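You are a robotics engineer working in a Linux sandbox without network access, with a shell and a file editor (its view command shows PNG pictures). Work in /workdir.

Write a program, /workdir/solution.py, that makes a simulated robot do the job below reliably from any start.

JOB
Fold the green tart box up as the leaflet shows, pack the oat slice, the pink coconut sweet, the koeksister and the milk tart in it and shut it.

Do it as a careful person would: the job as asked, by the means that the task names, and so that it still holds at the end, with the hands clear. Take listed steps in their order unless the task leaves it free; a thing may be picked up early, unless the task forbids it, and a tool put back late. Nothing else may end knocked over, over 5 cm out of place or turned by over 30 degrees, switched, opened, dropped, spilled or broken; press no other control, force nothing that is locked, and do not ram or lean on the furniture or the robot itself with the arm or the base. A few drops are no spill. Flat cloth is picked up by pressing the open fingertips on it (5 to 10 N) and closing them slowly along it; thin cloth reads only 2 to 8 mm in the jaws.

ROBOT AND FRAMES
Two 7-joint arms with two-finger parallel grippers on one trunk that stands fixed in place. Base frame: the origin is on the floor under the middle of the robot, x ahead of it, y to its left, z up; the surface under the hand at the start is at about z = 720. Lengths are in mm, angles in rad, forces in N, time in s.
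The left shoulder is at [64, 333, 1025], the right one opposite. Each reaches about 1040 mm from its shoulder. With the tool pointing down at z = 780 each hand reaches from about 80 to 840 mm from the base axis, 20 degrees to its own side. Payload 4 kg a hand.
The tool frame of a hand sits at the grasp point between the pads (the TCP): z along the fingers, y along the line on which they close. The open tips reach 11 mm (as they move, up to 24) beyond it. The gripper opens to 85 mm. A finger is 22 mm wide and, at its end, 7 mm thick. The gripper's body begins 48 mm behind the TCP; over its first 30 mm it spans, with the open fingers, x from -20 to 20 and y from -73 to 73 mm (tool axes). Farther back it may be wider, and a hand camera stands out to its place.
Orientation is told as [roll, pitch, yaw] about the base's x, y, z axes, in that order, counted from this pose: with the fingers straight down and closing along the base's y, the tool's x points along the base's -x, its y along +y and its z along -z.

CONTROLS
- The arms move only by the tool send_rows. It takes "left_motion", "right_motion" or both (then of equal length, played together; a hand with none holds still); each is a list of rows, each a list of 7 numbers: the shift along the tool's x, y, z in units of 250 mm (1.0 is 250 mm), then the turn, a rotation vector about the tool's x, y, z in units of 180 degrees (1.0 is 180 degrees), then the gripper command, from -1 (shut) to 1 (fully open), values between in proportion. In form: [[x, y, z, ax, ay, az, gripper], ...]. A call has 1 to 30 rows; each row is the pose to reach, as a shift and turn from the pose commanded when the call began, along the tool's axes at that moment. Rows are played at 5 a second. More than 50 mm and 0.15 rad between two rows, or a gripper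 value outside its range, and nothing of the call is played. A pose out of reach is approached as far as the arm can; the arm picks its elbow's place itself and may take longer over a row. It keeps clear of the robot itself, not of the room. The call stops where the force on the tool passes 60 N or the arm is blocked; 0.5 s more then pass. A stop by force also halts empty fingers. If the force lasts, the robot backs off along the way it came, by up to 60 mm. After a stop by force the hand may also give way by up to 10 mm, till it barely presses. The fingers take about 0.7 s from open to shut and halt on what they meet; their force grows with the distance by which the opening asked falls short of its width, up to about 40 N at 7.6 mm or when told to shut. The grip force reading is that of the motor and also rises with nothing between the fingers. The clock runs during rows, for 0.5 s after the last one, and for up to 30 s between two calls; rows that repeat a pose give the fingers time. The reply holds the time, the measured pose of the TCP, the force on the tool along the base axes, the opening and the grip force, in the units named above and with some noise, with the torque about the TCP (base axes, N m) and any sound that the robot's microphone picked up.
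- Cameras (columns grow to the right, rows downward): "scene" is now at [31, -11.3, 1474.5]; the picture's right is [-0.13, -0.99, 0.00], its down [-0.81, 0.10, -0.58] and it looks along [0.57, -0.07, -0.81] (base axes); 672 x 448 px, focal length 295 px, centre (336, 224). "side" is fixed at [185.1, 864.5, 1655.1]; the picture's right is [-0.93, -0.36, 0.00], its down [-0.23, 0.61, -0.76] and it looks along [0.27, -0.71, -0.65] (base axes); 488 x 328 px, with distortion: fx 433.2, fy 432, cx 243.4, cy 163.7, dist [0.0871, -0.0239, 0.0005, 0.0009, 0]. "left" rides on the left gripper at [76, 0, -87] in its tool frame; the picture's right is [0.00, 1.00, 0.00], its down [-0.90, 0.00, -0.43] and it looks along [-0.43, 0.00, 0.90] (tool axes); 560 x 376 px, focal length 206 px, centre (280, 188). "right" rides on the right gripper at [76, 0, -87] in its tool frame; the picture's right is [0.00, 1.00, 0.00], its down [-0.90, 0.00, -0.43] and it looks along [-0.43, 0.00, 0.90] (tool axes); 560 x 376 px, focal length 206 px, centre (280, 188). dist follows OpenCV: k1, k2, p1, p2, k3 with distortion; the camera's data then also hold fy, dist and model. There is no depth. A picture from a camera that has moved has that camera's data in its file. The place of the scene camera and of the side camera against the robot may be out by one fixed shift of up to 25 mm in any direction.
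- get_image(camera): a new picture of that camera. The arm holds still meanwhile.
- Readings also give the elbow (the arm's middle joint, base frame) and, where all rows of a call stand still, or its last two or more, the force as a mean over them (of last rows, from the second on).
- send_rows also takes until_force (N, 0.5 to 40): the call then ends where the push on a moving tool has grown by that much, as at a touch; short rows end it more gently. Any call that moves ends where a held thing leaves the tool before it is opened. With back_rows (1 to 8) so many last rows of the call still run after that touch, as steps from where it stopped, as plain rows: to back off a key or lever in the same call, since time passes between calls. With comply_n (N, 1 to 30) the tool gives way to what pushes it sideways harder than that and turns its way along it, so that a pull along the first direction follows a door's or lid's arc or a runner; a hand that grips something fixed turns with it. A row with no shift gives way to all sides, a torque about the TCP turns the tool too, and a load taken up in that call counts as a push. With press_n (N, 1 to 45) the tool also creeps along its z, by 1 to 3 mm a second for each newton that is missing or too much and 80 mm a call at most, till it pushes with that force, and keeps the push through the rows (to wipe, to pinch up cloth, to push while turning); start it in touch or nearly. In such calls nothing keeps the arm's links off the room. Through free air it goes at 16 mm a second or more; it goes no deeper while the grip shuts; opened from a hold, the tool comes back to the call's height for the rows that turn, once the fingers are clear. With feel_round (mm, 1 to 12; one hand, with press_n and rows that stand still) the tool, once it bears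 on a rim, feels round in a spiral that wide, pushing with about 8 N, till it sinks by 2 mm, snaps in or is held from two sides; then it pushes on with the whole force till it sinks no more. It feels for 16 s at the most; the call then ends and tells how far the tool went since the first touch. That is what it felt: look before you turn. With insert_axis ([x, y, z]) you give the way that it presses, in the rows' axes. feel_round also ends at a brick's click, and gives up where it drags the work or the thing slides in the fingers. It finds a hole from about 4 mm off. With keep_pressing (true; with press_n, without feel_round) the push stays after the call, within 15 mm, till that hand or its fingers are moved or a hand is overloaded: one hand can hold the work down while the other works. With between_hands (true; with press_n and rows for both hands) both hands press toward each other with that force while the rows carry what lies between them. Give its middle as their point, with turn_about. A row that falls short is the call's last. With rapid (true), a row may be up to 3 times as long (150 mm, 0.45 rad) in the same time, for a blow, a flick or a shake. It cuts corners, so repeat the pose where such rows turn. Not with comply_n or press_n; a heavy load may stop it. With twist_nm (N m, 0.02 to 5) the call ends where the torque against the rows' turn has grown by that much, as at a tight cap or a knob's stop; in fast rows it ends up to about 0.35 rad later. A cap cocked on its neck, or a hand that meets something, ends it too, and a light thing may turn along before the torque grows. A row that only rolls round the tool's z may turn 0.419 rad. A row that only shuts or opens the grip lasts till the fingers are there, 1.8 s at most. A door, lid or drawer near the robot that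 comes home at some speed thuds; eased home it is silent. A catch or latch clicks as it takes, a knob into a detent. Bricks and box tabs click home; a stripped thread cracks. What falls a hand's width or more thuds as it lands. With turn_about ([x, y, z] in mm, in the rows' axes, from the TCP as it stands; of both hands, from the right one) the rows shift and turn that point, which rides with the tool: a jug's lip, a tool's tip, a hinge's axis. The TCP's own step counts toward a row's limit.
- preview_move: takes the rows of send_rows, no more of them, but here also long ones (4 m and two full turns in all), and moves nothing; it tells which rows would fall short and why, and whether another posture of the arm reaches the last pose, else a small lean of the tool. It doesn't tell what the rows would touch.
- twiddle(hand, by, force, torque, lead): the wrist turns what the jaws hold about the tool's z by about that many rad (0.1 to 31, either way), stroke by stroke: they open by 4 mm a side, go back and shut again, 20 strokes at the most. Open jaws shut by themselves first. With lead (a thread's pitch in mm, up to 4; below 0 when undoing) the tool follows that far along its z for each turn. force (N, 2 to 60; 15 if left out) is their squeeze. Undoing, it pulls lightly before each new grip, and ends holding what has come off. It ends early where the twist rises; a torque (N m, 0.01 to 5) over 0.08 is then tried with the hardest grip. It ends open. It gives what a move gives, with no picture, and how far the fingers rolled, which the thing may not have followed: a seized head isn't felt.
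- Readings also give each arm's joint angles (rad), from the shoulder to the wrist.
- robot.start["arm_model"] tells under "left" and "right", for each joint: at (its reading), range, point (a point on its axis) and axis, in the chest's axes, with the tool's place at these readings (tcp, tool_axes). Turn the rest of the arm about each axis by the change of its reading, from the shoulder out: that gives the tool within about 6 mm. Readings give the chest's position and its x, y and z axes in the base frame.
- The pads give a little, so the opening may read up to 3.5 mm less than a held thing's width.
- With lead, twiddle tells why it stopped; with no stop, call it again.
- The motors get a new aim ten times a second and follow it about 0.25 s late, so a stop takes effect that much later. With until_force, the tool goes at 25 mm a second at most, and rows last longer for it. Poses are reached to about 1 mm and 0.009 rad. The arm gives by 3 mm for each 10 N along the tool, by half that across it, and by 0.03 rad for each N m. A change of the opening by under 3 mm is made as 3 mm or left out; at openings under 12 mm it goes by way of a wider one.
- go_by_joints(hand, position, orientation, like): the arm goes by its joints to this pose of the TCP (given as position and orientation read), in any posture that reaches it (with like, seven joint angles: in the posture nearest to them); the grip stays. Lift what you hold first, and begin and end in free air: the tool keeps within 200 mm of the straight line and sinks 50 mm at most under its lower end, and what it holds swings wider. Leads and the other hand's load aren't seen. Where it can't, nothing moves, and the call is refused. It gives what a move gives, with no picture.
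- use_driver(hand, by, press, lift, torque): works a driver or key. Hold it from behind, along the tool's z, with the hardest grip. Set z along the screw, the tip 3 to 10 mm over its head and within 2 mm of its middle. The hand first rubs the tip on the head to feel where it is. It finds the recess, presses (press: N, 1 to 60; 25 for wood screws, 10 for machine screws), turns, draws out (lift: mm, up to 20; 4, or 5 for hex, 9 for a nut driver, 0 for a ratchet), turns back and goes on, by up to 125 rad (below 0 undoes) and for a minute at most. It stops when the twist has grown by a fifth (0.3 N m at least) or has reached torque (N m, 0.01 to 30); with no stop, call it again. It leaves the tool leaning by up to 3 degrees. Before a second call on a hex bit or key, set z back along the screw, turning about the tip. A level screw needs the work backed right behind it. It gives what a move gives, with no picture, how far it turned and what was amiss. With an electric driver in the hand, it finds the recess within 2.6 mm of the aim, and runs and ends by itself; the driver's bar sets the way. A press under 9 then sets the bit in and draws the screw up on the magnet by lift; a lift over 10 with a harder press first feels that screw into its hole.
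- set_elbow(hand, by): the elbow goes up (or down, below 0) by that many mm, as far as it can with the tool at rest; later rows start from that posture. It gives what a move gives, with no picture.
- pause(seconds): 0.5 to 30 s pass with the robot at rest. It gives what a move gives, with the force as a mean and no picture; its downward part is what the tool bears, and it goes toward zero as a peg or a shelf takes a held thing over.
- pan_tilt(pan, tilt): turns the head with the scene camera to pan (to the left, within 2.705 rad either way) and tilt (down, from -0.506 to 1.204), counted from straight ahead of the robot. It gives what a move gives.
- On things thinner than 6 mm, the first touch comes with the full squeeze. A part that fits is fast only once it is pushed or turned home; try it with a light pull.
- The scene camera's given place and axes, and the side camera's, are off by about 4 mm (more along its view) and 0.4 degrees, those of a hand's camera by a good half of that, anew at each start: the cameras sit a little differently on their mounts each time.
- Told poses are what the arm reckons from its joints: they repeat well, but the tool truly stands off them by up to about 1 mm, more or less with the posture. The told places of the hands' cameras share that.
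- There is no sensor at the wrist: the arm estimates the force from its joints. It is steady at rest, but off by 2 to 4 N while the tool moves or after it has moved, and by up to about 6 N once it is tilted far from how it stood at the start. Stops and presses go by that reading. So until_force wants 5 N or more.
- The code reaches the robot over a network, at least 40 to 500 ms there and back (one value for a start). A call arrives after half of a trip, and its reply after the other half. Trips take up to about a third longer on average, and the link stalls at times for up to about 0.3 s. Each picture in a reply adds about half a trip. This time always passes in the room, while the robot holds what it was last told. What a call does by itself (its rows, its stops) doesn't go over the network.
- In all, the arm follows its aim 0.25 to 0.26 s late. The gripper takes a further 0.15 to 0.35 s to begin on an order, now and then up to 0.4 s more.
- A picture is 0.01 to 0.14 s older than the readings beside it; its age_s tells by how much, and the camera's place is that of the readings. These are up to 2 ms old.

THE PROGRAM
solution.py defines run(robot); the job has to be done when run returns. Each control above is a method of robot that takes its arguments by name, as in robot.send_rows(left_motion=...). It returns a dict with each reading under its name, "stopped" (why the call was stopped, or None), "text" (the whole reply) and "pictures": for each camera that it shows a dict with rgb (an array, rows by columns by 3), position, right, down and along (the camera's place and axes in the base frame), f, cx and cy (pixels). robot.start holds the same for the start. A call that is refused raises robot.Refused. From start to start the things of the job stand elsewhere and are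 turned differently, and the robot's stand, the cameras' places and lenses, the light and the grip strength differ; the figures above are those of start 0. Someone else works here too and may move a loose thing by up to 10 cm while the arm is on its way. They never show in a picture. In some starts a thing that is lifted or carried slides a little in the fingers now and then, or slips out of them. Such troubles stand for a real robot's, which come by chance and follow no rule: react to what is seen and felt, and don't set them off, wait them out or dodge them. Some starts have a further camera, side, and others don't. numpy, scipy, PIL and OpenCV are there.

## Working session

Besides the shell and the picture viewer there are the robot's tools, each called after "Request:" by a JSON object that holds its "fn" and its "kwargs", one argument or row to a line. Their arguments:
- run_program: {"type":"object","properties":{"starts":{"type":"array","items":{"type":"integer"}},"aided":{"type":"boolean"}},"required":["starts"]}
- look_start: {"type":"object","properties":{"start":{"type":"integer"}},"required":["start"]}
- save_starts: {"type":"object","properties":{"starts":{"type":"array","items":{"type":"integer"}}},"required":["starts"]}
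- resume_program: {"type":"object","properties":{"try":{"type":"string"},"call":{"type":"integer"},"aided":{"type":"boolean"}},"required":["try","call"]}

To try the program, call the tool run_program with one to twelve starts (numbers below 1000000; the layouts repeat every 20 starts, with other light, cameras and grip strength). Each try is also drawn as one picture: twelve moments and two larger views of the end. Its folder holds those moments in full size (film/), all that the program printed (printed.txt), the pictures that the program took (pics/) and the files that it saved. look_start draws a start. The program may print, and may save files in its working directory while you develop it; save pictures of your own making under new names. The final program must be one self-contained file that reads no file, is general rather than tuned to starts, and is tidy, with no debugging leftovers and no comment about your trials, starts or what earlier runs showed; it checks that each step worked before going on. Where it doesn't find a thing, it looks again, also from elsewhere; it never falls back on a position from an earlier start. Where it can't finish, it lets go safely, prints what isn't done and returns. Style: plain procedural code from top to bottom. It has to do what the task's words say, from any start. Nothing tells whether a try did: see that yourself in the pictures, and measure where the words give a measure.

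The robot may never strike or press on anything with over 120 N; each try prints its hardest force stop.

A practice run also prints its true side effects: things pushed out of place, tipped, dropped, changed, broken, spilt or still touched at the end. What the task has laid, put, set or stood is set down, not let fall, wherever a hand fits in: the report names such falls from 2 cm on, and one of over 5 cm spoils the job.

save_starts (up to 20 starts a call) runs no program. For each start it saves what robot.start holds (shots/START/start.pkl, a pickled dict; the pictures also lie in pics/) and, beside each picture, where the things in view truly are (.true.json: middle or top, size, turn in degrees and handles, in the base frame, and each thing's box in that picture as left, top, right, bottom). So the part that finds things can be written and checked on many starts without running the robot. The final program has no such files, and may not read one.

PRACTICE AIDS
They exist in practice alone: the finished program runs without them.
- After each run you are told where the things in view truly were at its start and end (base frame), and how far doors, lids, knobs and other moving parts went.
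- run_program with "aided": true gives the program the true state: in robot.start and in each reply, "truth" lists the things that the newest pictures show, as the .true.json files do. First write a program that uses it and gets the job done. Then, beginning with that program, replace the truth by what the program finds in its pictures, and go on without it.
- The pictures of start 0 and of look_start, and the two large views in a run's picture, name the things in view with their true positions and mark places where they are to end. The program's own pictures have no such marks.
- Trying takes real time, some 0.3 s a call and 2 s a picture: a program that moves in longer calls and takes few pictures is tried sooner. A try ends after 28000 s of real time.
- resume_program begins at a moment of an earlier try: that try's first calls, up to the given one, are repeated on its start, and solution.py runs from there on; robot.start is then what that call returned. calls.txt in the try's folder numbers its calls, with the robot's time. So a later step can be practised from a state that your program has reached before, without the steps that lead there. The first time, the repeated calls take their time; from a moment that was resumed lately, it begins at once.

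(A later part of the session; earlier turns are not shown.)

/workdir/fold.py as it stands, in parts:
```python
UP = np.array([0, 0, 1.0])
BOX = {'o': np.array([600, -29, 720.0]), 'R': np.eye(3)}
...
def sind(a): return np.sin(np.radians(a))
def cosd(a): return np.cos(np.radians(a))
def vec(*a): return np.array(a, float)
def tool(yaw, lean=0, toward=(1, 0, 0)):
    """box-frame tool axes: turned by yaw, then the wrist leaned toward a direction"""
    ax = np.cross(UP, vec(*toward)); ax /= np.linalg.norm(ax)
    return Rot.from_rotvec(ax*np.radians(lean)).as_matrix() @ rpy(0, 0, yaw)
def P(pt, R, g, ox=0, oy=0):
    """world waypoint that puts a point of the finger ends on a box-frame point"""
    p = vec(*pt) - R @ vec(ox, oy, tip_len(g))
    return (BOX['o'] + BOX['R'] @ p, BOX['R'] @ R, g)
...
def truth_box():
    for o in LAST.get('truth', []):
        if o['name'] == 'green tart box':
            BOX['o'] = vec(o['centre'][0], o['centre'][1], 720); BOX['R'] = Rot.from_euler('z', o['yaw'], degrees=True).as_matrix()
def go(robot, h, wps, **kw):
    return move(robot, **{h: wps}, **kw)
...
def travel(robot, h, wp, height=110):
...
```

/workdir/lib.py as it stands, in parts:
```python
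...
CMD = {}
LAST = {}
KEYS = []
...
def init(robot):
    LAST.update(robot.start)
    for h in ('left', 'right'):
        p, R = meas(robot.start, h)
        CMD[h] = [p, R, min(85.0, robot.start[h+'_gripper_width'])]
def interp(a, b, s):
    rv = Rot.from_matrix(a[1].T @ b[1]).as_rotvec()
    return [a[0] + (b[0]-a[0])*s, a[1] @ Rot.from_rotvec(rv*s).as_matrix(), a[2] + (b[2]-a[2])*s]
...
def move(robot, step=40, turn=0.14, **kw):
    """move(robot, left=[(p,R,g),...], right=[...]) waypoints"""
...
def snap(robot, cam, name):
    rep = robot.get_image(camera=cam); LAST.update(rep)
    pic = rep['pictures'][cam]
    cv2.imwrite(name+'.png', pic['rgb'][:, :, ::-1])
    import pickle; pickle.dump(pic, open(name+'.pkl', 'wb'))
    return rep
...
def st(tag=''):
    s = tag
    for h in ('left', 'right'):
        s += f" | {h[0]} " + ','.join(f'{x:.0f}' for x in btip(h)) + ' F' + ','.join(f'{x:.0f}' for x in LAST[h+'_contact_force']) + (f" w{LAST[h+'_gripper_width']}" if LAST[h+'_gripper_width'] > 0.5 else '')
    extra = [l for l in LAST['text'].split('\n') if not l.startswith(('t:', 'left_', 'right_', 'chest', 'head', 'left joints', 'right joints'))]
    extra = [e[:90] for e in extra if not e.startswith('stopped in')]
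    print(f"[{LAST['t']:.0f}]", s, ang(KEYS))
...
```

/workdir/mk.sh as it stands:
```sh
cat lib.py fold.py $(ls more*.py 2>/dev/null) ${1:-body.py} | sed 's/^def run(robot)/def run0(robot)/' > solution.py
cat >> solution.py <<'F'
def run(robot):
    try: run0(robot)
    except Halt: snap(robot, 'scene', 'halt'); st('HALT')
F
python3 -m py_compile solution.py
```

```bash
cd /workdir && cp fold_027.py fold.py && cat > body.py <<'E'
def run(robot):
    init(robot); truth_box()
    BOX['R'] = Rot.from_euler('z', -0.6, degrees=True).as_matrix(); BOX['o'] = vec(602.7, -28.3, 720)
    KEYS[:] = 'fw wt iw ls rs lfe rfe'.split()
    st('begin')
    def S(su, out, z):
        g, lean = (40, 20) if su < 0 else (65, 12)
        R = tool(90, lean, (su, 0, 0))
        return P((su*(93.5 + out), -82, z - g*sind(lean)), R, g, oy=np.sign(R[:, 1] @ vec(su, 0, 0))*g/2)
    travel(robot, 'right', S(1, 6, 95), height=100)
    travel(robot, 'left', S(-1, 6, 95), height=100)
    move(robot, left=[S(-1, 6, 59)], right=[S(1, 6, 59)], step=6); robot.get_image(camera='scene'); st('down')
    for out in (1, -1, -2.5):
        move(robot, left=[S(-1, out, 59)]*3, right=[S(1, out, 59)]*3, step=2); st(f'in {out}')
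    for z in (54, 50, 46, 42):
        move(robot, left=[S(-1, -2.5, z)]*3, right=[S(1, -2.5, z)]*3, step=2); st(f'z {z}')
    snap(robot, 'left', 's1'); snap(robot, 'right', 's2')
    move(robot, left=[S(-1, -2.5, 57), S(-1, 6, 60), S(-1, 6, 120)], right=[S(1, -2.5, 57), S(1, 6, 60), S(1, 6, 120)], step=6)
    snap(robot, 'left', 's3'); st('off')
E
sh mk.sh
```

```text
(no output)
```

Request:
{"fn": "resume_program", "kwargs": {
  "try": "027_start17",
  "call": 116,
  "aided": true
}}

```text
start 17: the program ran to its end; ended at 395 s after 6 calls; force stops 0; side effects: none; picture: runs/029_start17/film.png
truly, at the start (base frame, mm): green tart box middle [600.0, -29.0, 721.0], turned 0.0 degrees; oat slice middle [551.0, -356.0, 739.0], turned -100.0 degrees; green tart box inside top [600.0, -27.0, 723.0], turned 0.0 degrees; pink coconut sweet middle [485.0, -350.0, 740.0], turned -88.0 degrees; koeksister middle [615.0, -362.0, 740.0], turned -91.0 degrees; milk tart middle [684.0, -368.0, 740.0], turned -95.0 degrees; green tart box left side middle [483.0, -29.0, 721.0], turned to 0.0 degrees (shut 90.0, open 0.0); green tart box back wall middle [600.0, 93.0, 721.0], turned to -0.0 degrees (shut 90.0, open 0.0); green tart box left back ear middle [483.0, 93.0, 721.0], turned to 0.0 degrees (shut 90.0, open 0.0); cake board middle [587.0, -359.0, 725.0], turned -95.0 degrees; green tart box right side middle [717.0, -29.0, 721.0], turned to 0.0 degrees (shut 90.0, open 0.0); green tart box front wall middle [600.0, -151.0, 721.0], turned to -0.0 degrees (shut 90.0, open 0.0); green tart box right back ear middle [717.0, 93.0, 721.0], turned to 0.0 degrees (shut 90.0, open 0.0); green tart box left front ear middle [483.0, -151.0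, 721.0], turned to -0.0 degrees (shut 90.0, open 0.0); green tart box lid middle [600.0, 210.0, 721.0], turned to 0.0 degrees (shut 90.0, open 0.0); green tart box left lid wing middle [493.0, 214.0, 721.0], turned to 0.0 degrees (shut 90.0, open 0.0)
truly, at the end (base frame, mm): green tart box middle [603.0, -28.0, 722.0], turned -1.0 degrees; oat slice middle [551.0, -356.0, 739.0], turned -100.0 degrees; green tart box inside top [603.0, -26.0, 723.0], turned -1.0 degrees; pink coconut sweet middle [485.0, -350.0, 740.0], turned -88.0 degrees; koeksister middle [615.0, -362.0, 740.0], turned -91.0 degrees; milk tart middle [684.0, -368.0, 740.0], turned -95.0 degrees; green tart box right front ear middle [665.0, -123.0, 748.0], turned to 89.6 degrees (shut 90.0, open 0.0); green tart box wall top middle [602.0, -121.0, 774.0], turned to 72.9 degrees (shut 90.0, open 0.0); green tart box inner wall middle [602.0, -118.0, 749.0], turned to 105.9 degrees (shut 90.0, open 0.0); green tart box front wall middle [602.0, -125.0, 747.0], turned to 89.7 degrees (shut 90.0, open 0.0); green tart box right side middle [696.0, -30.0, 747.0], turned to 88.5 degrees (shut 90.0, open 0.0); green tart box left side middle [511.0, -26.0, 747.0], turned to 88.5 degrees (shut 90.0, open 0.0); green tart box right back ear middle [669.0, 66.0, 748.0], turned to 85.1 degrees (shut 90.0, open 0.0); green tart box left back ear middle [542.0, 69.0, 748.0], turned to 85.4 degrees (shut 90.0, open 0.0); green tart box back wall middle [606.0, 94.0, 722.0], turned to 0.0 degrees (shut 90.0, open 0.0); tart box leaflet middle [889.0, -1.0, 853.0], turned -83.0 degrees
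truly, parts that move: green tart box left side turns from 90 (shut) to 0 (open) degrees: 0 at the start, 0 to 88.6 on the way, 88.5 at the end; green tart box back wall turns from 90 (shut) to 0 (open) degrees: -0 at the start, -0.9 to -0 on the way, 0 at the end; green tart box left back ear turns from 90 (shut) to 0 (open) degrees: 0 at the start, 0 to 85.4 on the way, 85.4 at the end; green tart box right side turns from 90 (shut) to 0 (open) degrees: 0 at the start, 0 to 88.6 on the way, 88.5 at the end; green tart box front wall turns from 90 (shut) to 0 (open) degrees: -0 at the start, -0 to 90 on the way, 89.7 at the end; green tart box right back ear turns from 90 (shut) to 0 (open) degrees: 0 at the start, 0 to 85.1 on the way, 85.1 at the end; green tart box left front ear turns from 90 (shut) to 0 (open) degrees: -0 at the start, -0 to 89.6 on the way, 89.6 at the end; green tart box lid turns from 90 (shut) to 0 (open) degrees: 0 at the start, 0 to 0 on the way, 0 at the end
[382] begin | l 52,-51,105 F-0,-0,-1 | r -43,-92,115 F1,-1,-3 w30.0 box 603,-28,722 y-1 t0 fw=90 iw=106 ls=88 rfe=90 rs=88 wt=73
  ! [389] left hand out of reach, approached as far as the arm can: row 3 (row 3: the arm would meet the other arm; short by 14.0 mm and 0.157 rad) {'left': ([0.618, 1.077, 0.449, 0.81, -0.728, 1.267, -0.105], [367.0, 119.0, 1222.0])}
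  ! [391] left hand out of reach, approached as far as the arm can: row 1 (row 1: the arm would meet the other arm; short by 12.0 mm and 0.14 rad) {'left': ([0.614, 1.082, 0.452, 0.812, -0.726, 1.271, -0.108], [368.2, 119.9, 1220.0])}
  ! [394] left hand out of reach, approached as far as the arm can: row 9 (row 9: the arm would meet the other arm; short by 8.0 mm and 0.087 rad) / stopped in row 10 (left hand): the arm was blocked (hand on the other arm); the commanded pose is now the measured one {'left': ([0.674, 1.011, 0.422, 0.965, -0.614, 1.143, 0.194], [343.0, 110.9, 1246.0]), 'right': ([0.424, 1.18, 0.501, 0.672, -0.552, 1.496, -1.611], [418.1, -175.2, 1183.0])}
[394] HALT | l 30,-33,97 F-0,1,-0 w39.6 | r 76,-84,72 F0,-2,-4 w64.8 box 603,-28,722 y-1 t0 fw=90 iw=106 ls=88 rfe=90 rs=88 wt=73
```

```bash
cd /workdir && python3 - <<'E'
s=open('body.py').read()
s=s.replace("""    travel(robot, 'right', S(1, 6, 95), height=100)
    travel(robot, 'left', S(-1, 6, 95), height=100)
""","""    move(robot, left=[P((0, 30, 120), tool(135, 10, (-1,1,0)), 40), P((-110, 0, 120), tool(90, 20, (-1,0,0)), 40)], right=[P((0, -120, 120), tool(45), 65), S(1, 6, 120)])
    move(robot, left=[S(-1, 6, 95)], right=[S(1, 6, 95)])
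""")
open('body.py','w').write(s)
E
sh mk.sh
```

```text
(no output)
```

Request:
{"fn": "resume_program", "kwargs": {
  "try": "027_start17",
  "call": 116,
  "aided": true
}}

```text
start 17: the program ran to its end; ended at 410 s after 15 calls; force stops 0; side effects: none; picture: runs/030_start17/film.png
truly, at the start (base frame, mm): green tart box middle [600.0, -29.0, 721.0], turned 0.0 degrees; oat slice middle [551.0, -356.0, 739.0], turned -100.0 degrees; green tart box inside top [600.0, -27.0, 723.0], turned 0.0 degrees; pink coconut sweet middle [485.0, -350.0, 740.0], turned -88.0 degrees; koeksister middle [615.0, -362.0, 740.0], turned -91.0 degrees; milk tart middle [684.0, -368.0, 740.0], turned -95.0 degrees; green tart box left side middle [483.0, -29.0, 721.0], turned to 0.0 degrees (shut 90.0, open 0.0); green tart box back wall middle [600.0, 93.0, 721.0], turned to -0.0 degrees (shut 90.0, open 0.0); green tart box left back ear middle [483.0, 93.0, 721.0], turned to 0.0 degrees (shut 90.0, open 0.0); cake board middle [587.0, -359.0, 725.0], turned -95.0 degrees; green tart box right side middle [717.0, -29.0, 721.0], turned to 0.0 degrees (shut 90.0, open 0.0); green tart box front wall middle [600.0, -151.0, 721.0], turned to -0.0 degrees (shut 90.0, open 0.0); green tart box right back ear middle [717.0, 93.0, 721.0], turned to 0.0 degrees (shut 90.0, open 0.0); green tart box left front ear middle [483.0, -151.0, 721.0], turned to -0.0 degrees (shut 90.0, open 0.0); green tart box lid middle [600.0, 210.0, 721.0], turned to 0.0 degrees (shut 90.0, open 0.0); green tart box left lid wing middle [493.0, 214.0, 721.0], turned to 0.0 degrees (shut 90.0, open 0.0)
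truly, at the end (base frame, mm): green tart box middle [604.0, -27.0, 722.0], turned -1.0 degrees; oat slice middle [551.0, -356.0, 739.0], turned -100.0 degrees; green tart box inside top [604.0, -26.0, 723.0], turned -1.0 degrees; pink coconut sweet middle [485.0, -350.0, 740.0], turned -88.0 degrees; koeksister middle [615.0, -362.0, 740.0], turned -91.0 degrees; milk tart middle [684.0, -368.0, 740.0], turned -95.0 degrees; green tart box wall top middle [602.0, -121.0, 773.0], turned to 89.4 degrees (shut 90.0, open 0.0); green tart box inner wall middle [602.0, -117.0, 747.0], turned to 89.8 degrees (shut 90.0, open 0.0); green tart box front wall middle [602.0, -124.0, 747.0], turned to 89.5 degrees (shut 90.0, open 0.0); green tart box left side middle [513.0, -25.0, 747.0], turned to 91.5 degrees (shut 90.0, open 0.0); green tart box right side middle [695.0, -30.0, 747.0], turned to 91.5 degrees (shut 90.0, open 0.0); green tart box right back ear middle [669.0, 67.0, 746.0], turned to 85.1 degrees (shut 90.0, open 0.0); green tart box left back ear middle [544.0, 70.0, 746.0], turned to 85.4 degrees (shut 90.0, open 0.0); green tart box back wall middle [607.0, 95.0, 722.0], turned to 0.0 degrees (shut 90.0, open 0.0); tart box leaflet middle [889.0, -1.0, 853.0], turned -83.0 degrees; cake board middle [587.0, -359.0, 725.0], turned -95.0 degrees
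truly, parts that move: green tart box left side turns from 90 (shut) to 0 (open) degrees: 0 at the start, 0 to 91.5 on the way, 91.5 at the end; green tart box back wall turns from 90 (shut) to 0 (open) degrees: -0 at the start, -0.1 to -0 on the way, 0 at the end; green tart box left back ear turns from 90 (shut) to 0 (open) degrees: 0 at the start, 0 to 85.4 on the way, 85.4 at the end; green tart box right side turns from 90 (shut) to 0 (open) degrees: 0 at the start, 0 to 91.5 on the way, 91.5 at the end; green tart box front wall turns from 90 (shut) to 0 (open) degrees: -0 at the start, -0 to 89.8 on the way, 89.5 at the end; green tart box right back ear turns from 90 (shut) to 0 (open) degrees: 0 at the start, 0 to 85.1 on the way, 85.1 at the end; green tart box left front ear turns from 90 (shut) to 0 (open) degrees: -0 at the start, -0 to -0 on the way, -0 at the end; green tart box lid turns from 90 (shut) to 0 (open) degrees: 0 at the start, 0 to 0 on the way, 0 at the end
[382] begin | l 52,-51,105 F-0,-0,-1 | r -43,-92,115 F1,-1,-3 w30.0 box 603,-28,722 y-1 t0 fw=90 iw=106 ls=88 rs=88 wt=73
  ! [388] left hand out of reach, approached as far as the arm can: row 2 (row 2: the arm would meet the other arm; short by 18.0 mm and 0.0 rad) {'left': ([1.15, 0.75, 0.469, 1.569, -0.099, 0.635, 0.82], [183.0, 67.9, 1330.0]), 'right': ([0.405, 1.246, 0.524, 0.433, -0.538, 1.719, -1.775], [430.0, -177.9, 1156.0])}
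[393] down | l -80,-82,52 F1,1,0 w40.0 | r 68,-82,53 F-0,-1,-2 w65.2 box 603,-28,722 y-1 t0 fw=90 iw=106 ls=88 rs=88 wt=73
[395] in 1 | l -76,-81,52 F0,2,-0 w40.0 | r 64,-82,53 F-0,-3,-3 w64.8 box 603,-28,722 y-1 t0 fw=90 iw=106 ls=88 rs=88 wt=73
[397] in -1 | l -74,-81,52 F-1,2,0 w40.0 | r 61,-82,53 F1,-2,-3 w65.2 box 604,-27,722 y-1 t0 fw=90 iw=107 ls=90 rs=89 wt=72
[398] in -2.5 | l -72,-81,52 F-1,2,0 w40.0 | r 60,-82,53 F2,-2,-3 w65.2 box 604,-28,722 y-1 t0 fw=90 iw=107 ls=92 rs=92 wt=72
[400] z 54 | l -72,-82,49 F-0,2,3 w40.0 | r 60,-82,49 F1,-2,2 w65.2 box 604,-28,722 y-1 t0 fw=90 iw=107 ls=92 rs=91 wt=72
[402] z 50 | l -72,-82,48 F-2,4,8 w40.4 | r 60,-82,48 F2,-2,5 w65.6 box 604,-28,722 y-1 t0 fw=90 iw=103 ls=92 rs=91 wt=76
  ! [404] heard: click, click 
[404] z 46 | l -72,-82,47 F-3,5,13 w40.8 | r 60,-82,47 F2,-2,8 w66.0 box 604,-28,722 y-1 t0 fw=90 iw=98 ls=92 rs=91 wt=81
[406] z 42 | l -72,-82,46 F-5,7,17 w41.2 | r 60,-81,46 F1,-4,13 w66.4 box 604,-28,722 y-1 t0 fw=89 iw=92 ls=92 rs=91 wt=87
  ! [409] stopped in row 4 (left hand): the held thing left the tool; the commanded pose is now the measured one 
[409] HALT | l -73,-80,51 F1,1,0 w40.0 | r 60,-82,51 F-0,-1,-2 w64.8 box 604,-27,722 y-1 t0 fw=90 iw=90 ls=92 rs=92 wt=89
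```

```bash
cd /workdir
cp body.py body_seat.py; tail -3 runs/030_start17/calls.txt; python3 -c "
import cv2
print(cv2.imread('v/top.png').shape)"
```

```text
129 406.4 s get_image
130 408.7 s send_rows
131 409.1 s get_image
(960, 1890, 3)
```

View /workdir/v/top.png

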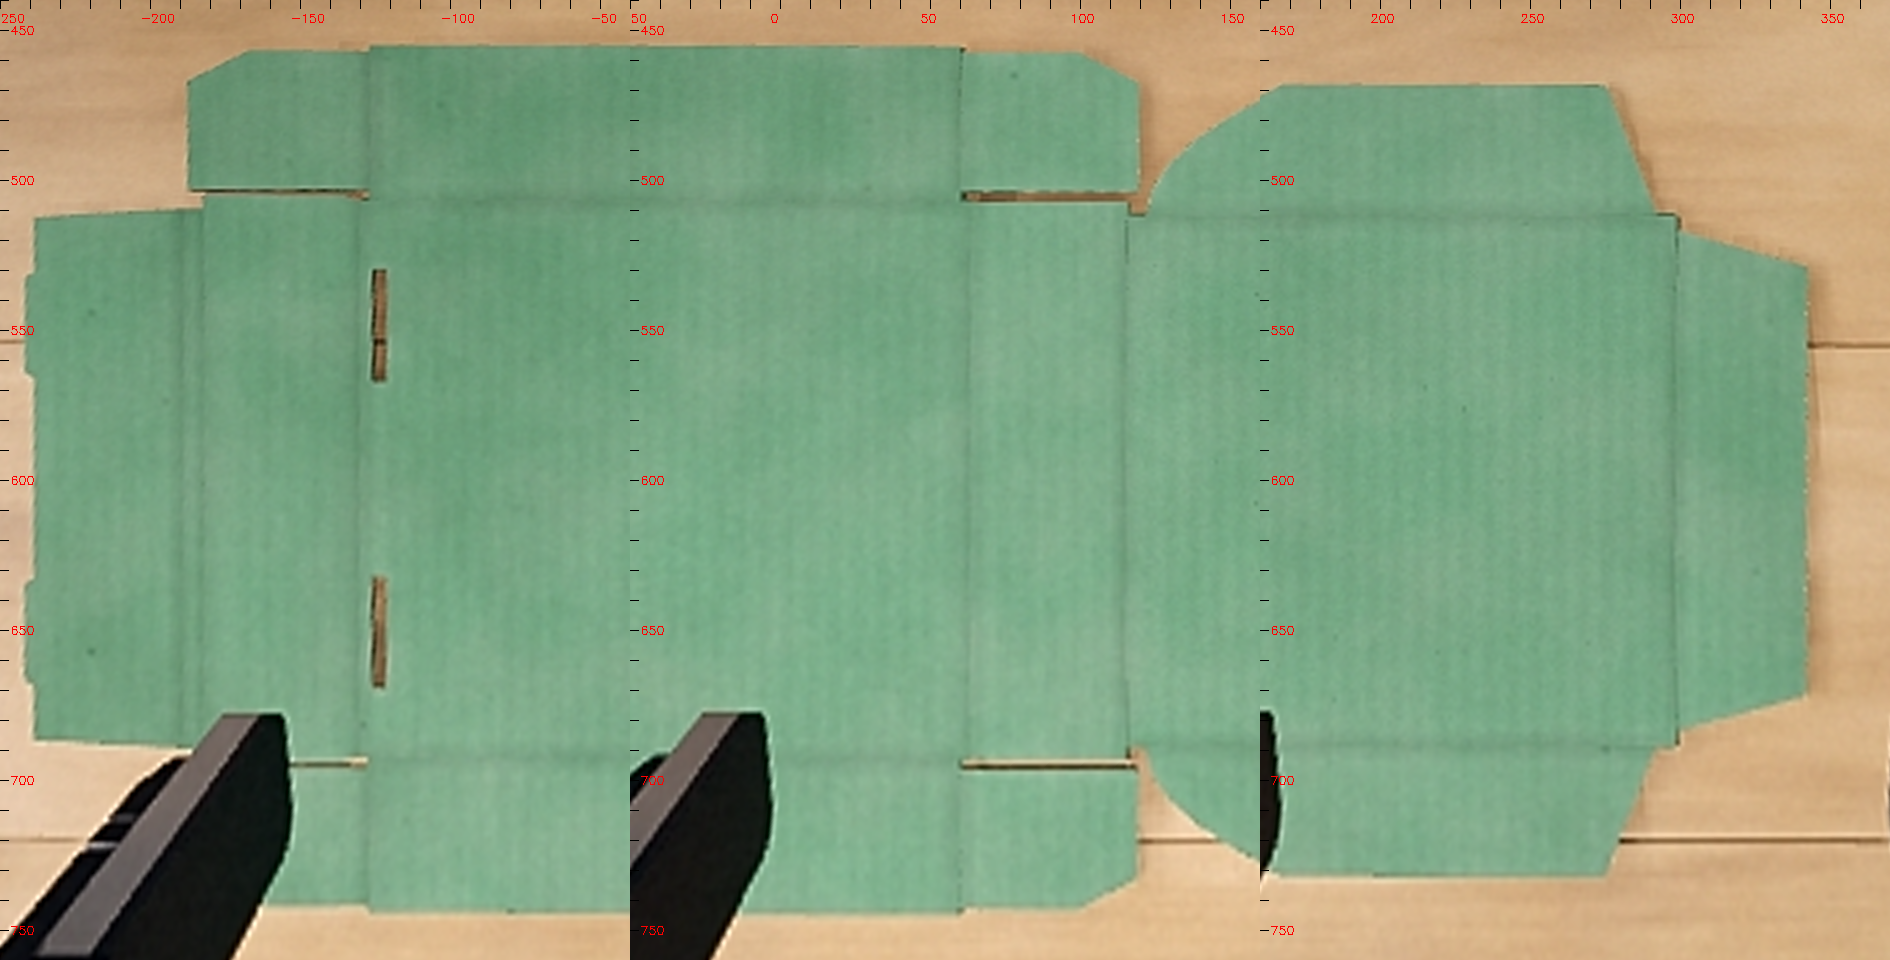

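```bash
cd /workdir && cat > more.py <<'E'
def grip_front(robot, u=0):
    travel(robot, 'right', P((u, -93, 22), tool(0), 36), height=100)
    go(robot, 'right', [(None, None, 20), (None, None, 10)] + [(None, None, 0)]*4)
def raise_lid(robot, top=97):
    h = 'left'; L = 277.5
    def E(a, push, lean, up=0, dz=0, g=85):
        R = tool(180, lean, (0, 1, 0))
        return P(vec(0, 96.5 + (L - push)*cosd(a), (L - push)*sind(a) + dz) + R[:, 2]*up, R, g, oy=-g/2)
    travel(robot, h, E(0, -7, 3.5, dz=10))
    go(robot, h, [E(0, -7, 3.5, dz=-3.5), E(0, 0, 3.5, dz=-3.5), E(0, 8, 3.5, dz=-3)], step=2.5); st('pushed')
    go(robot, h, [E(a, 8, 3.5, dz=-3) for a in (2, 6, 12, 18, 24, 30)], step=5); st('30')
    go(robot, h, [E(30, -10, 3.5, dz=-3), E(18, -25, 20), E(4, -25, 40)], step=10); st('off')
    go(robot, h, [E(4, -10, 45), E(4, 8, 45), E(10, 0, 45, 20)], step=5); st('under')
    go(robot, h, [E(a, 0, np.interp(a, (10, 90), (45, 8)), 20) for a in np.linspace(15, top, 12)], step=12)
    LAST.update(robot.pause(seconds=8)); st('up')
    go(robot, h, [E(a, 0, np.interp(a, (10, 90), (45, 8)), 20) for a in np.linspace(top, 48, 6)] + [E(48, -50, 27, 20)], step=20); st('free')
def fold_wing(robot, su, a0=55, top=142, two=False, wait=8):
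    h = 'left'
    along = vec(0, cosd(a0), sind(a0)); normal = vec(0, -sind(a0), cosd(a0))
    def W(t, g=0, tilt=0, s=146, rho=32, back=0):
        R = tool(180 - su*t, 90 - a0, (0, 1, 0))
        d = vec(su*cosd(t), 0, 0) + normal*sind(t)
        R = Rot.from_rotvec(np.cross(along, d)*np.radians(tilt)).as_matrix() @ R
        return P(vec(su*87, 96.5, 1.5) + along*(51.5 + s) + d*rho - R[:, 2]*back, R, g)
    go(robot, h, [W(0, 70, back=100)]); go(robot, h, [W(0, 70)], step=15)
    go(robot, h, [W(0, g) for g in (50, 30, 10, 0, 0, 0)]); st('held')
    if two:
        go(robot, h, [W(t) for t in np.linspace(0, 90, 10)[1:]], step=10); st('90')
        k = dict(tilt=45, s=140, rho=26)
        go(robot, h, [W(90, 14)]*4 + [W(90, 14, **k)] + [W(90, 0, **k)]*4, step=10); st('regrip')
        go(robot, h, [W(t, **k) for t in np.linspace(90, top, 8)[1:]], step=10); st('over')
    else:
        k = {}
        go(robot, h, [W(t) for t in np.linspace(0, 120, 13)[1:]], step=10); st('120')
        go(robot, h, [W(t) for t in np.linspace(120, top, 4)[1:]], step=10); st('over')
    snap(robot, 'scene', f'w{su}')
    LAST.update(robot.pause(seconds=wait)); st('waited')
    go(robot, h, [W(t, **k) for t in np.linspace(top, 85, 7)] + [W(85, 20, **k)]*4 + [W(85, 20, back=100, **k)], step=15); robot.get_image(camera='left'); st('free')
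E
cat > body.py <<'E'
def run(robot):
    init(robot); truth_box(); CMD['left'][2] = 40; CMD['right'][2] = 65
    BOX['R'] = Rot.from_euler('z', -0.8, degrees=True).as_matrix(); BOX['o'] = vec(603.8, -27.4, 720)
    KEYS[:] = 'bw l llw rlw lf ls rs'.split()
    move(robot, left=[(CMD['left'][0] + vec(-6, 0, 2),), (CMD['left'][0] + vec(-6, 0, 80),)], right=[(CMD['right'][0] + vec(6, 0, 2),), (CMD['right'][0] + vec(6, 0, 80),)], step=10)
    travel(robot, 'left', P((0, 340, 150), tool(180), 85)); snap(robot, 'left', 's0')
    grip_front(robot); snap(robot, 'scene', 's1'); st('gripped')
    raise_lid(robot)
    snap(robot, 'left', 's2'); st('lid')
    fold_wing(robot, -1, two=True)
    fold_wing(robot, 1)
    snap(robot, 'scene', 's3'); st('end')
E
sh mk.sh
```

```text
(no output)
```

Request:
{"fn": "resume_program", "kwargs": {
  "try": "030_start17",
  "call": 131,
  "aided": true
}}

```text
start 17: the program ran to its end; ended at 535 s after 39 calls; force stops 0; side effects: tart box front is still touched; tart box inner is still touched; picture: runs/031_start17/film.png
truly, at the start (base frame, mm): green tart box middle [600.0, -29.0, 721.0], turned 0.0 degrees; oat slice middle [551.0, -356.0, 739.0], turned -100.0 degrees; green tart box inside top [600.0, -27.0, 723.0], turned 0.0 degrees; pink coconut sweet middle [485.0, -350.0, 740.0], turned -88.0 degrees; koeksister middle [615.0, -362.0, 740.0], turned -91.0 degrees; milk tart middle [684.0, -368.0, 740.0], turned -95.0 degrees; green tart box left side middle [483.0, -29.0, 721.0], turned to 0.0 degrees (shut 90.0, open 0.0); green tart box back wall middle [600.0, 93.0, 721.0], turned to -0.0 degrees (shut 90.0, open 0.0); green tart box left back ear middle [483.0, 93.0, 721.0], turned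 to 0.0 degrees (shut 90.0, open 0.0); cake board middle [587.0, -359.0, 725.0], turned -95.0 degrees; green tart box right side middle [717.0, -29.0, 721.0], turned to 0.0 degrees (shut 90.0, open 0.0); green tart box front wall middle [600.0, -151.0, 721.0], turned to -0.0 degrees (shut 90.0, open 0.0); green tart box right back ear middle [717.0, 93.0, 721.0], turned to 0.0 degrees (shut 90.0, open 0.0); green tart box left front ear middle [483.0, -151.0, 721.0], turned to -0.0 degrees (shut 90.0, open 0.0); green tart box lid middle [600.0, 210.0, 721.0], turned to 0.0 degrees (shut 90.0, open 0.0); green tart box left lid wing middle [493.0, 214.0, 721.0], turned to 0.0 degrees (shut 90.0, open 0.0)
truly, at the end (base frame, mm): green tart box middle [603.0, -27.0, 722.0], turned -1.0 degrees; oat slice middle [551.0, -356.0, 739.0], turned -100.0 degrees; green tart box inside top [603.0, -26.0, 724.0], turned -1.0 degrees; pink coconut sweet middle [485.0, -350.0, 740.0], turned -88.0 degrees; koeksister middle [615.0, -362.0, 740.0], turned -91.0 degrees; milk tart middle [684.0, -368.0, 740.0], turned -95.0 degrees; green tart box wall top middle [602.0, -121.0, 773.0], turned to 88.9 degrees (shut 90.0, open 0.0); green tart box inner wall middle [602.0, -118.0, 748.0], turned to 91.7 degrees (shut 90.0, open 0.0); green tart box front wall middle [602.0, -124.0, 747.0], turned to 89.8 degrees (shut 90.0, open 0.0); green tart box right side middle [694.0, -29.0, 748.0], turned to 91.3 degrees (shut 90.0, open 0.0); green tart box left side middle [512.0, -26.0, 748.0], turned to 91.4 degrees (shut 90.0, open 0.0); green tart box right back ear middle [667.0, 67.0, 747.0], turned to 85.2 degrees (shut 90.0, open 0.0); green tart box left back ear middle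 [542.0, 69.0, 747.0], turned to 85.4 degrees (shut 90.0, open 0.0); green tart box back wall middle [604.0, 95.0, 722.0], turned to -1.3 degrees (shut 90.0, open 0.0); cake board middle [587.0, -359.0, 725.0], turned -95.0 degrees; green tart box right lid wing middle [713.0, 214.0, 725.0], turned to 0.0 degrees (shut 90.0, open 0.0)
truly, parts that move: green tart box left side turns from 90 (shut) to 0 (open) degrees: 0 at the start, 0 to 91.5 on the way, 91.4 at the end; green tart box back wall turns from 90 (shut) to 0 (open) degrees: -0 at the start, -1.3 to -0 on the way, -1.3 at the end; green tart box left back ear turns from 90 (shut) to 0 (open) degrees: 0 at the start, 0 to 85.4 on the way, 85.4 at the end; green tart box right side turns from 90 (shut) to 0 (open) degrees: 0 at the start, 0 to 91.5 on the way, 91.3 at the end; green tart box front wall turns from 90 (shut) to 0 (open) degrees: -0 at the start, -0 to 90 on the way, 89.8 at the end; green tart box right back ear turns from 90 (shut) to 0 (open) degrees: 0 at the start, 0 to 85.2 on the way, 85.2 at the end; green tart box left front ear turns from 90 (shut) to 0 (open) degrees: -0 at the start, -0 to -0 on the way, -0 at the end; green tart box lid turns from 90 (shut) to 0 (open) degrees: 0 at the start, -0.1 to 20.6 on the way, 3.4 at the end
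F0,4,1 w85.2 | r 0,-95,21 F0,-5,-2 w9.6 box 603,-29,722 y-1 t0 l=21 lf=3 llw=0 ls=91 rlw=0 rs=91
[444] off | l -0,366,48 F1,1,1 w85.2 | r 0,-93,21 F-0,-3,-3 w9.6 box 603,-27,722 y-1 t0 l=3 lf=1 llw=-0 ls=91 rlw=0 rs=91
[447] under | l 0,326,64 F0,1,-2 w85.2 | r 0,-93,21 F-1,-1,-1 w9.6 box 603,-27,722 y-1 t0 l=3 lf=1 llw=-0 ls=91 rlw=0 rs=91
  ! [456] left hand out of reach, approached as far as the arm can: row 6 (row 6: the arm would meet the other arm; short by 4.0 mm and 0.0 rad) {'left': ([0.565, 0.803, 0.206, 0.833, -0.279, 1.463, -0.389], [319.0, 171.9, 1316.0])}
[465] up | l -0,23,262 F1,-0,0 w85.2 | r 0,-93,21 F-0,-1,-1 w9.6 box 603,-27,722 y-1 t0 bw=-1 ls=91 rs=91
  ! [466] left hand out of reach, approached as far as the arm can: row 1 (row 1: the arm would meet the other arm; short by 4.0 mm and 0.0 rad) {'left': ([0.564, 0.806, 0.206, 0.824, -0.279, 1.466, -0.391], [319.9, 172.0, 1314.9])}
[466] free | l 1,22,262 F0,1,0 w85.2 | r 0,-93,21 F-1,-1,-1 w9.6 box 603,-27,722 y-1 t0 bw=-1 ls=91 rs=91
[466] lid | l 1,22,262 F0,1,0 w85.2 | r 0,-93,21 F-1,-1,-1 w9.6 box 603,-27,722 y-1 t0 bw=-1 ls=91 rs=91
[475] held | l -119,210,164 F-1,0,-0 | r 0,-93,21 F2,-2,-4 w9.6 box 603,-27,722 y-1 t0 bw=-1 l=3 llw=-0 ls=91 rs=91
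[479] 90 | l -87,184,182 F-1,1,-0 | r 0,-93,21 F1,-2,-3 w9.6 box 603,-27,722 y-1 t0 bw=-1 l=3 llw=-0 ls=91 rs=91
[484] regrip | l -87,186,173 F1,0,1 | r -0,-93,21 F-0,-1,-2 w9.6 box 603,-27,722 y-1 t0 bw=-1 l=3 llw=-0 ls=91 rs=91
[486] over | l -67,194,167 F0,-0,1 | r 0,-93,21 F-1,-2,-2 w9.6 box 603,-27,722 y-1 t0 bw=-1 l=3 llw=-0 ls=91 rs=91
[496] waited | l -67,194,168 F0,-1,1 | r -0,-93,21 F1,-0,-1 w9.6 box 603,-27,722 y-1 t0 bw=-1 l=3 llw=-0 ls=91 rs=91
[502] free | l -96,169,272 F1,0,0 w20.0 | r -0,-93,21 F-1,-1,-2 w9.6 box 603,-27,722 y-1 t0 bw=-1 llw=-0 ls=91 rs=91
[511] held | l 119,211,163 F-0,1,-1 | r -0,-93,21 F2,-3,-1 w9.6 box 603,-27,722 y-1 t0 bw=-1 l=3 ls=91 rlw=0 rs=91
[517] 120 | l 71,188,180 F-0,2,0 | r 0,-93,21 F-1,-3,-2 w9.6 box 603,-27,722 y-1 t0 bw=-1 l=3 ls=91 rlw=0 rs=91
[518] over | l 61,194,175 F0,1,0 | r 0,-93,21 F2,-2,-2 w9.6 box 603,-27,722 y-1 t0 bw=-1 l=3 ls=91 rlw=0 rs=91
[528] waited | l 61,194,175 F0,1,-0 | r -0,-93,21 F-1,-3,-2 w9.6 box 603,-27,722 y-1 t0 bw=-1 l=3 ls=91 rlw=0 rs=91
[534] free | l 89,241,264 F1,0,0 w20.0 | r 0,-93,21 F0,-2,-3 w9.6 box 603,-27,722 y-1 t0 bw=-1 ls=91 rlw=0 rs=91
[534] end | l 89,241,264 F1,0,0 w20.0 | r 0,-93,21 F0,-2,-3 w9.6 box 603,-27,722 y-1 t0 bw=-1 ls=91 rlw=0 rs=91
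```

```bash
cd /workdir && cat > more.py <<'E'
def grip_front(robot, u=0, lean=25):
    travel(robot, 'right', P((u, -93, 22), tool(0, lean, (-1, 0, 0)), 36), height=100)
    go(robot, 'right', [(None, None, 20), (None, None, 10)] + [(None, None, 0)]*4)
def lid_point(bw, l, s, n=0, u=0):
    a = bw + l
    return vec(u, 96.5 + 51.5*cosd(bw) + s*cosd(a) - n*sind(a), 1.5 + 51.5*sind(bw) + s*sind(a) + n*cosd(a))
def raise_lid(robot):
    h = 'left'; L = 226
    def E(bw, l, push, lean, up=0, dz=0, g=85):
        R = tool(180, lean, (0, 1, 0))
        return P(lid_point(bw, l, L - push, -1.5) + UP*dz + R[:, 2]*up, R, g, oy=-g/2)
    travel(robot, h, E(0, 0, -7, 3.5, dz=10))
    go(robot, h, [E(0, 0, -7, 3.5, dz=-3.5), E(0, 0, 0, 3.5, dz=-3.5), E(0, 0, 9, 3.5, dz=-3)], step=2.5); st('pushed')
    go(robot, h, [E(0, a, 9, 3.5, dz=-3) for a in (2, 6, 12, 18)], step=5); st('18')
    go(robot, h, [E(0, a, 9, 3.5, dz=-3) for a in (24, 30, 36, 40)], step=5); st('40')
    go(robot, h, [E(0, 40, -10, 3.5, dz=-3), E(0, 25, -25, 20), E(0, 6, -25, 40)], step=10); st('off')
    go(robot, h, [E(0, 6, -5, 45), E(0, 6, 12, 45), E(0, 18, 0, 45, 20)], step=5); st('under')
    def A(b): return E(b, 27, 0, np.interp(b, (0, 90), (40, 0)), 20)
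    go(robot, h, [A(b) for b in np.linspace(0, 45, 6)], step=12); st('45')
    go(robot, h, [A(b) for b in np.linspace(45, 88, 6)], step=12)
    LAST.update(robot.pause(seconds=8)); st('up')
    go(robot, h, [A(b) for b in np.linspace(88, 30, 6)] + [E(30, 27, -50, 27, 20)], step=20); st('free')
def fold_wing(robot, su, bw=50, l=15, top=142, two=False, wait=8):
    h = 'left'; a0 = bw + l
    along = vec(0, cosd(a0), sind(a0)); normal = vec(0, -sind(a0), cosd(a0))
    def W(t, g=0, tilt=0, s=146, rho=32, back=0):
        R = tool(180 - su*t, 90 - a0, (0, 1, 0))
        d = vec(su*cosd(t), 0, 0) + normal*sind(t)
        R = Rot.from_rotvec(np.cross(along, d)*np.radians(tilt)).as_matrix() @ R
        return P(lid_point(bw, l, s, u=su*87) + d*rho - R[:, 2]*back, R, g)
    go(robot, h, [W(0, 70, back=100)]); go(robot, h, [W(0, 70)], step=15)
    go(robot, h, [W(0, g) for g in (50, 30, 10, 0, 0, 0)]); st('held')
    assert LAST['left_gripper_width'] > 1
    if two:
        go(robot, h, [W(t) for t in np.linspace(0, 90, 10)[1:]], step=10); st('90')
        k = dict(tilt=40, s=140, rho=26)
        go(robot, h, [W(90, 14)]*4 + [W(90, 14, **k)] + [W(90, 0, **k)]*4, step=10); st('regrip')
        go(robot, h, [W(t, **k) for t in np.linspace(90, top, 8)[1:]], step=10); st('over')
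    else:
        k = {}
        go(robot, h, [W(t) for t in np.linspace(0, 120, 13)[1:]], step=10); st('120')
        go(robot, h, [W(t) for t in np.linspace(120, top, 4)[1:]], step=10); st('over')
    snap(robot, 'scene', f'w{su}')
    LAST.update(robot.pause(seconds=wait)); st('waited')
    go(robot, h, [W(t, **k) for t in np.linspace(top, 85, 7)] + [W(85, 20, **k)]*4 + [W(85, 20, back=100, **k)], step=15); robot.get_image(camera='left'); st('free')
def true_angle(k):
    for o in LAST['truth']:
        if 'now' in o and ''.join(w[0] for w in o['name'].split()[3:]) == k: return o['now']
E
cat > body.py <<'E'
def run(robot):
    init(robot); truth_box(); CMD['left'][2] = 40; CMD['right'][2] = 65
    BOX['R'] = Rot.from_euler('z', -0.8, degrees=True).as_matrix(); BOX['o'] = vec(603.8, -27.4, 720)
    KEYS[:] = 'bw l llw rlw lf'.split()
    move(robot, left=[(CMD['left'][0] + vec(-6, 0, 2),), (CMD['left'][0] + vec(-6, 0, 80),)], right=[(CMD['right'][0] + vec(6, 0, 2),), (CMD['right'][0] + vec(6, 0, 80),)], step=10)
    travel(robot, 'left', P((0, 340, 150), tool(180), 85)); snap(robot, 'left', 's0')
    grip_front(robot); snap(robot, 'left', 's1'); st('gripped')
    raise_lid(robot)
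    snap(robot, 'left', 's2'); st('lid')
    bw, l = true_angle('bw') or 50, true_angle('l') or 15
    assert bw > 30
    fold_wing(robot, -1, bw, l, two=True)
    fold_wing(robot, 1, bw, l)
    snap(robot, 'scene', 's3'); st('end')
E
sh mk.sh
```

```text
(no output)
```

Request:
{"fn": "resume_program", "kwargs": {
  "try": "030_start17",
  "call": 131,
  "aided": true
}}

```text
start 17: the program crashed; ended at 475 s after 20 calls; force stops 0; side effects: tart box front is still touched; tart box inner is still touched; picture: runs/032_start17/film.png
truly, at the start (base frame, mm): green tart box middle [600.0, -29.0, 721.0], turned 0.0 degrees; oat slice middle [551.0, -356.0, 739.0], turned -100.0 degrees; green tart box inside top [600.0, -27.0, 723.0], turned 0.0 degrees; pink coconut sweet middle [485.0, -350.0, 740.0], turned -88.0 degrees; koeksister middle [615.0, -362.0, 740.0], turned -91.0 degrees; milk tart middle [684.0, -368.0, 740.0], turned -95.0 degrees; green tart box left side middle [483.0, -29.0, 721.0], turned to 0.0 degrees (shut 90.0, open 0.0); green tart box back wall middle [600.0, 93.0, 721.0], turned to -0.0 degrees (shut 90.0, open 0.0); green tart box left back ear middle [483.0, 93.0, 721.0], turned to 0.0 degrees (shut 90.0, open 0.0); cake board middle [587.0, -359.0, 725.0], turned -95.0 degrees; green tart box right side middle [717.0, -29.0, 721.0], turned to 0.0 degrees (shut 90.0, open 0.0); green tart box front wall middle [600.0, -151.0, 721.0], turned to -0.0 degrees (shut 90.0, open 0.0); green tart box right back ear middle [717.0, 93.0, 721.0], turned to 0.0 degrees (shut 90.0, open 0.0); green tart box left front ear middle [483.0, -151.0, 721.0], turned to -0.0 degrees (shut 90.0, open 0.0); green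 tart box lid middle [600.0, 210.0, 721.0], turned to 0.0 degrees (shut 90.0, open 0.0); green tart box left lid wing middle [493.0, 214.0, 721.0], turned to 0.0 degrees (shut 90.0, open 0.0)
truly, at the end (base frame, mm): green tart box middle [603.0, -28.0, 722.0], turned -1.0 degrees; oat slice middle [551.0, -356.0, 739.0], turned -100.0 degrees; green tart box inside top [603.0, -26.0, 723.0], turned -1.0 degrees; pink coconut sweet middle [485.0, -350.0, 740.0], turned -88.0 degrees; koeksister middle [615.0, -362.0, 740.0], turned -91.0 degrees; milk tart middle [684.0, -368.0, 740.0], turned -95.0 degrees; green tart box wall top middle [602.0, -121.0, 773.0], turned to 88.8 degrees (shut 90.0, open 0.0); green tart box inner wall middle [602.0, -118.0, 748.0], turned to 91.8 degrees (shut 90.0, open 0.0); green tart box front wall middle [602.0, -124.0, 748.0], turned to 89.7 degrees (shut 90.0, open 0.0); green tart box left front ear middle [540.0, -120.0, 747.0], turned to 89.6 degrees (shut 90.0, open 0.0); green tart box left side middle [512.0, -26.0, 748.0], turned to 91.3 degrees (shut 90.0, open 0.0); green tart box right side middle [694.0, -29.0, 748.0], turned to 91.2 degrees (shut 90.0, open 0.0); green tart box left back ear middle [542.0, 68.0, 747.0], turned to 85.7 degrees (shut 90.0, open 0.0); green tart box right back ear middle [667.0, 67.0, 747.0], turned to 85.4 degrees (shut 90.0, open 0.0); green tart box back wall middle [605.0, 95.0, 722.0], turned to -0.3 degrees (shut 90.0, open 0.0); green tart box lid flap middle [608.0, 317.0, 773.0], turned to 1.2 degrees (shut 90.0, open 0.0)
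truly, parts that move: green tart box left side turns from 90 (shut) to 0 (open) degrees: 0 at the start, 0 to 91.5 on the way, 91.3 at the end; green tart box back wall turns from 90 (shut) to 0 (open) degrees: -0 at the start, -0.4 to -0 on the way, -0.3 at the end; green tart box left back ear turns from 90 (shut) to 0 (open) degrees: 0 at the start, 0 to 85.7 on the way, 85.7 at the end; green tart box right side turns from 90 (shut) to 0 (open) degrees: 0 at the start, 0 to 91.5 on the way, 91.2 at the end; green tart box front wall turns from 90 (shut) to 0 (open) degrees: -0 at the start, -0 to 90.4 on the way, 89.7 at the end; green tart box right back ear turns from 90 (shut) to 0 (open) degrees: 0 at the start, 0 to 85.4 on the way, 85.4 at the end; green tart box left front ear turns from 90 (shut) to 0 (open) degrees: -0 at the start, -0 to 89.6 on the way, 89.6 at the end; green tart box lid turns from 90 (shut) to 0 (open) degrees: 0 at the start, -0.1 to 60.2 on the way, 60.2 at the end
  ! [411] left hand out of reach, approached as far as the arm can: row 4 (row 4: the arm would meet the other arm; short by 6.0 mm and 0.0 rad) {'left': ([0.99, 0.845, 0.171, 1.408, 0.22, 0.682, 0.536], [237.9, 70.0, 1303.9]), 'right': ([0.351, 1.234, 0.199, 0.469, -0.246, 1.644, -1.838], [435.0, -198.0, 1163.1])}
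  ! [412] left hand out of reach, approached as far as the arm can: row 1 (row 1: the arm would meet the other arm; short by 35.0 mm and 0.0 rad) {'left': ([0.99, 0.845, 0.173, 1.408, 0.22, 0.682, 0.536], [238.0, 69.0, 1303.2])}
[426] gripped | l -0,340,150 F2,0,-0 w85.2 | r -0,-93,20 F1,-1,-2 w9.6 box 603,-27,722 y-1 t0 l=0 lf=0 rlw=0
[433] pushed | l 1,328,3 F1,7,5 w85.6 | r 1,-95,20 F1,-4,-3 w9.6 box 603,-29,722 y-1 t0 l=0 lf=-0 llw=0 rlw=0
[437] 18 | l 1,318,67 F1,6,1 w85.2 | r 1,-97,20 F3,-7,-1 w9.6 box 603,-31,722 y-1 t0 l=9 lf=2 llw=0 rlw=0
[442] 40 | l 1,278,141 F1,6,4 w85.6 | r 1,-97,20 F3,-9,0 w9.6 box 603,-32,722 y-1 t0 l=36 lf=6 llw=0 rlw=0
[446] off | l 1,366,54 F1,0,0 w85.2 | r 0,-93,20 F-0,-1,-2 w9.6 box 603,-27,722 y-1 t0 l=7 lf=1 llw=0 rlw=0
[450] under | l -0,319,86 F2,1,-0 w85.2 | r 1,-93,20 F2,0,-2 w9.6 box 604,-27,722 y-1 t0 l=16 lf=1 llw=0 rlw=0
[456] 45 | l 1,159,249 F1,1,-0 w85.2 | r 0,-94,21 F1,-2,-1 w9.6 box 604,-28,724 y-1 t1 l=60 lf=2 llw=0 rlw=0
[470] up | l -0,-39,240 F0,1,1 w85.2 | r 0,-94,20 F-0,-2,-2 w9.6 box 603,-28,722 y-1 t0 bw=-0
[474] free | l 0,246,260 F-0,0,0 w85.2 | r -0,-94,20 F-0,-0,-2 w9.6 box 603,-28,722 y-1 t0 bw=-0 lf=1
[474] lid | l 0,246,260 F-0,0,0 w85.2 | r -0,-94,20 F-0,-0,-2 w9.6 box 603,-28,722 y-1 t0 bw=-0 lf=1
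Traceback (most recent call last):
  File "solution.py", line 288, in run
    try: run0(robot)
         ~~~~^^^^^^^
  File "solution.py", line 283, in run0
    assert bw > 30
           ^^^^^^^
AssertionError
```

```bash
cd /workdir && python3 - <<'E'
s=open('more.py').read()
a=s.index("    go(robot, h, [E(0, 40, -10"); b=s.index("def fold_wing")
s=s[:a]+'''    go(robot, h, [E(0, 40, -10, 3.5, dz=-3), E(0, 25, -25, 20), E(0, 3, -25, 40)], step=10); st('off')
    go(robot, h, [E(0, 3, -5, 45), E(0, 3, 14, 45), E(0, 15, 0, 48, 22)], step=5); st('under')
    go(robot, h, [E(0, 25, 0, 50, 24, g=50), E(0, 38, 0, 52, 26, g=20)], step=8)
    def F(bw, l, g=0, s=200, lf=0):
        return P(lid_point(bw, l, s), tool(180, 90 - bw - l, (0, 1, 0)), g)
    go(robot, h, [F(0, 38, 10)] + [F(0, 38)]*4); st('pinched')
    go(robot, h, [F(b, 38 - b*28/92, s=200 + min(b/10, 4)) for b in np.linspace(0, 45, 6)], step=12); snap(robot, 'scene', 'b1'); st('45')
    go(robot, h, [F(b, 38 - b*28/92, s=204) for b in np.linspace(45, 92, 6)], step=12); snap(robot, 'scene', 'b2')
    LAST.update(robot.pause(seconds=8)); st('up')
    go(robot, h, [F(b, 12, s=202) for b in np.linspace(90, 50, 5)] + [F(50, 12, 60, s=202)]*5 + [F(50, 12, 60, s=260)], step=20); snap(robot, 'scene', 'b3'); st('free')
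'''+s[b:]
open('more.py','w').write(s)
s=open('body.py').read()
s=s.replace("""    move(robot, left=[(CMD['left'][0] + vec(-6, 0, 2),), (CMD['left'][0] + vec(-6, 0, 80),)], right=[(CMD['right'][0] + vec(6, 0, 2),), (CMD['right'][0] + vec(6, 0, 80),)], step=10)
""","""    move(robot, left=[(CMD['left'][0] + vec(-6, 0, 2),), (CMD['left'][0] + vec(-30, 20, 60),)], right=[(CMD['right'][0] + vec(6, 0, 2),), (CMD['right'][0] + vec(6, -30, 60),)], step=10)
""")
open('body.py','w').write(s)
E
sh mk.sh
```

```text
(no output)
```

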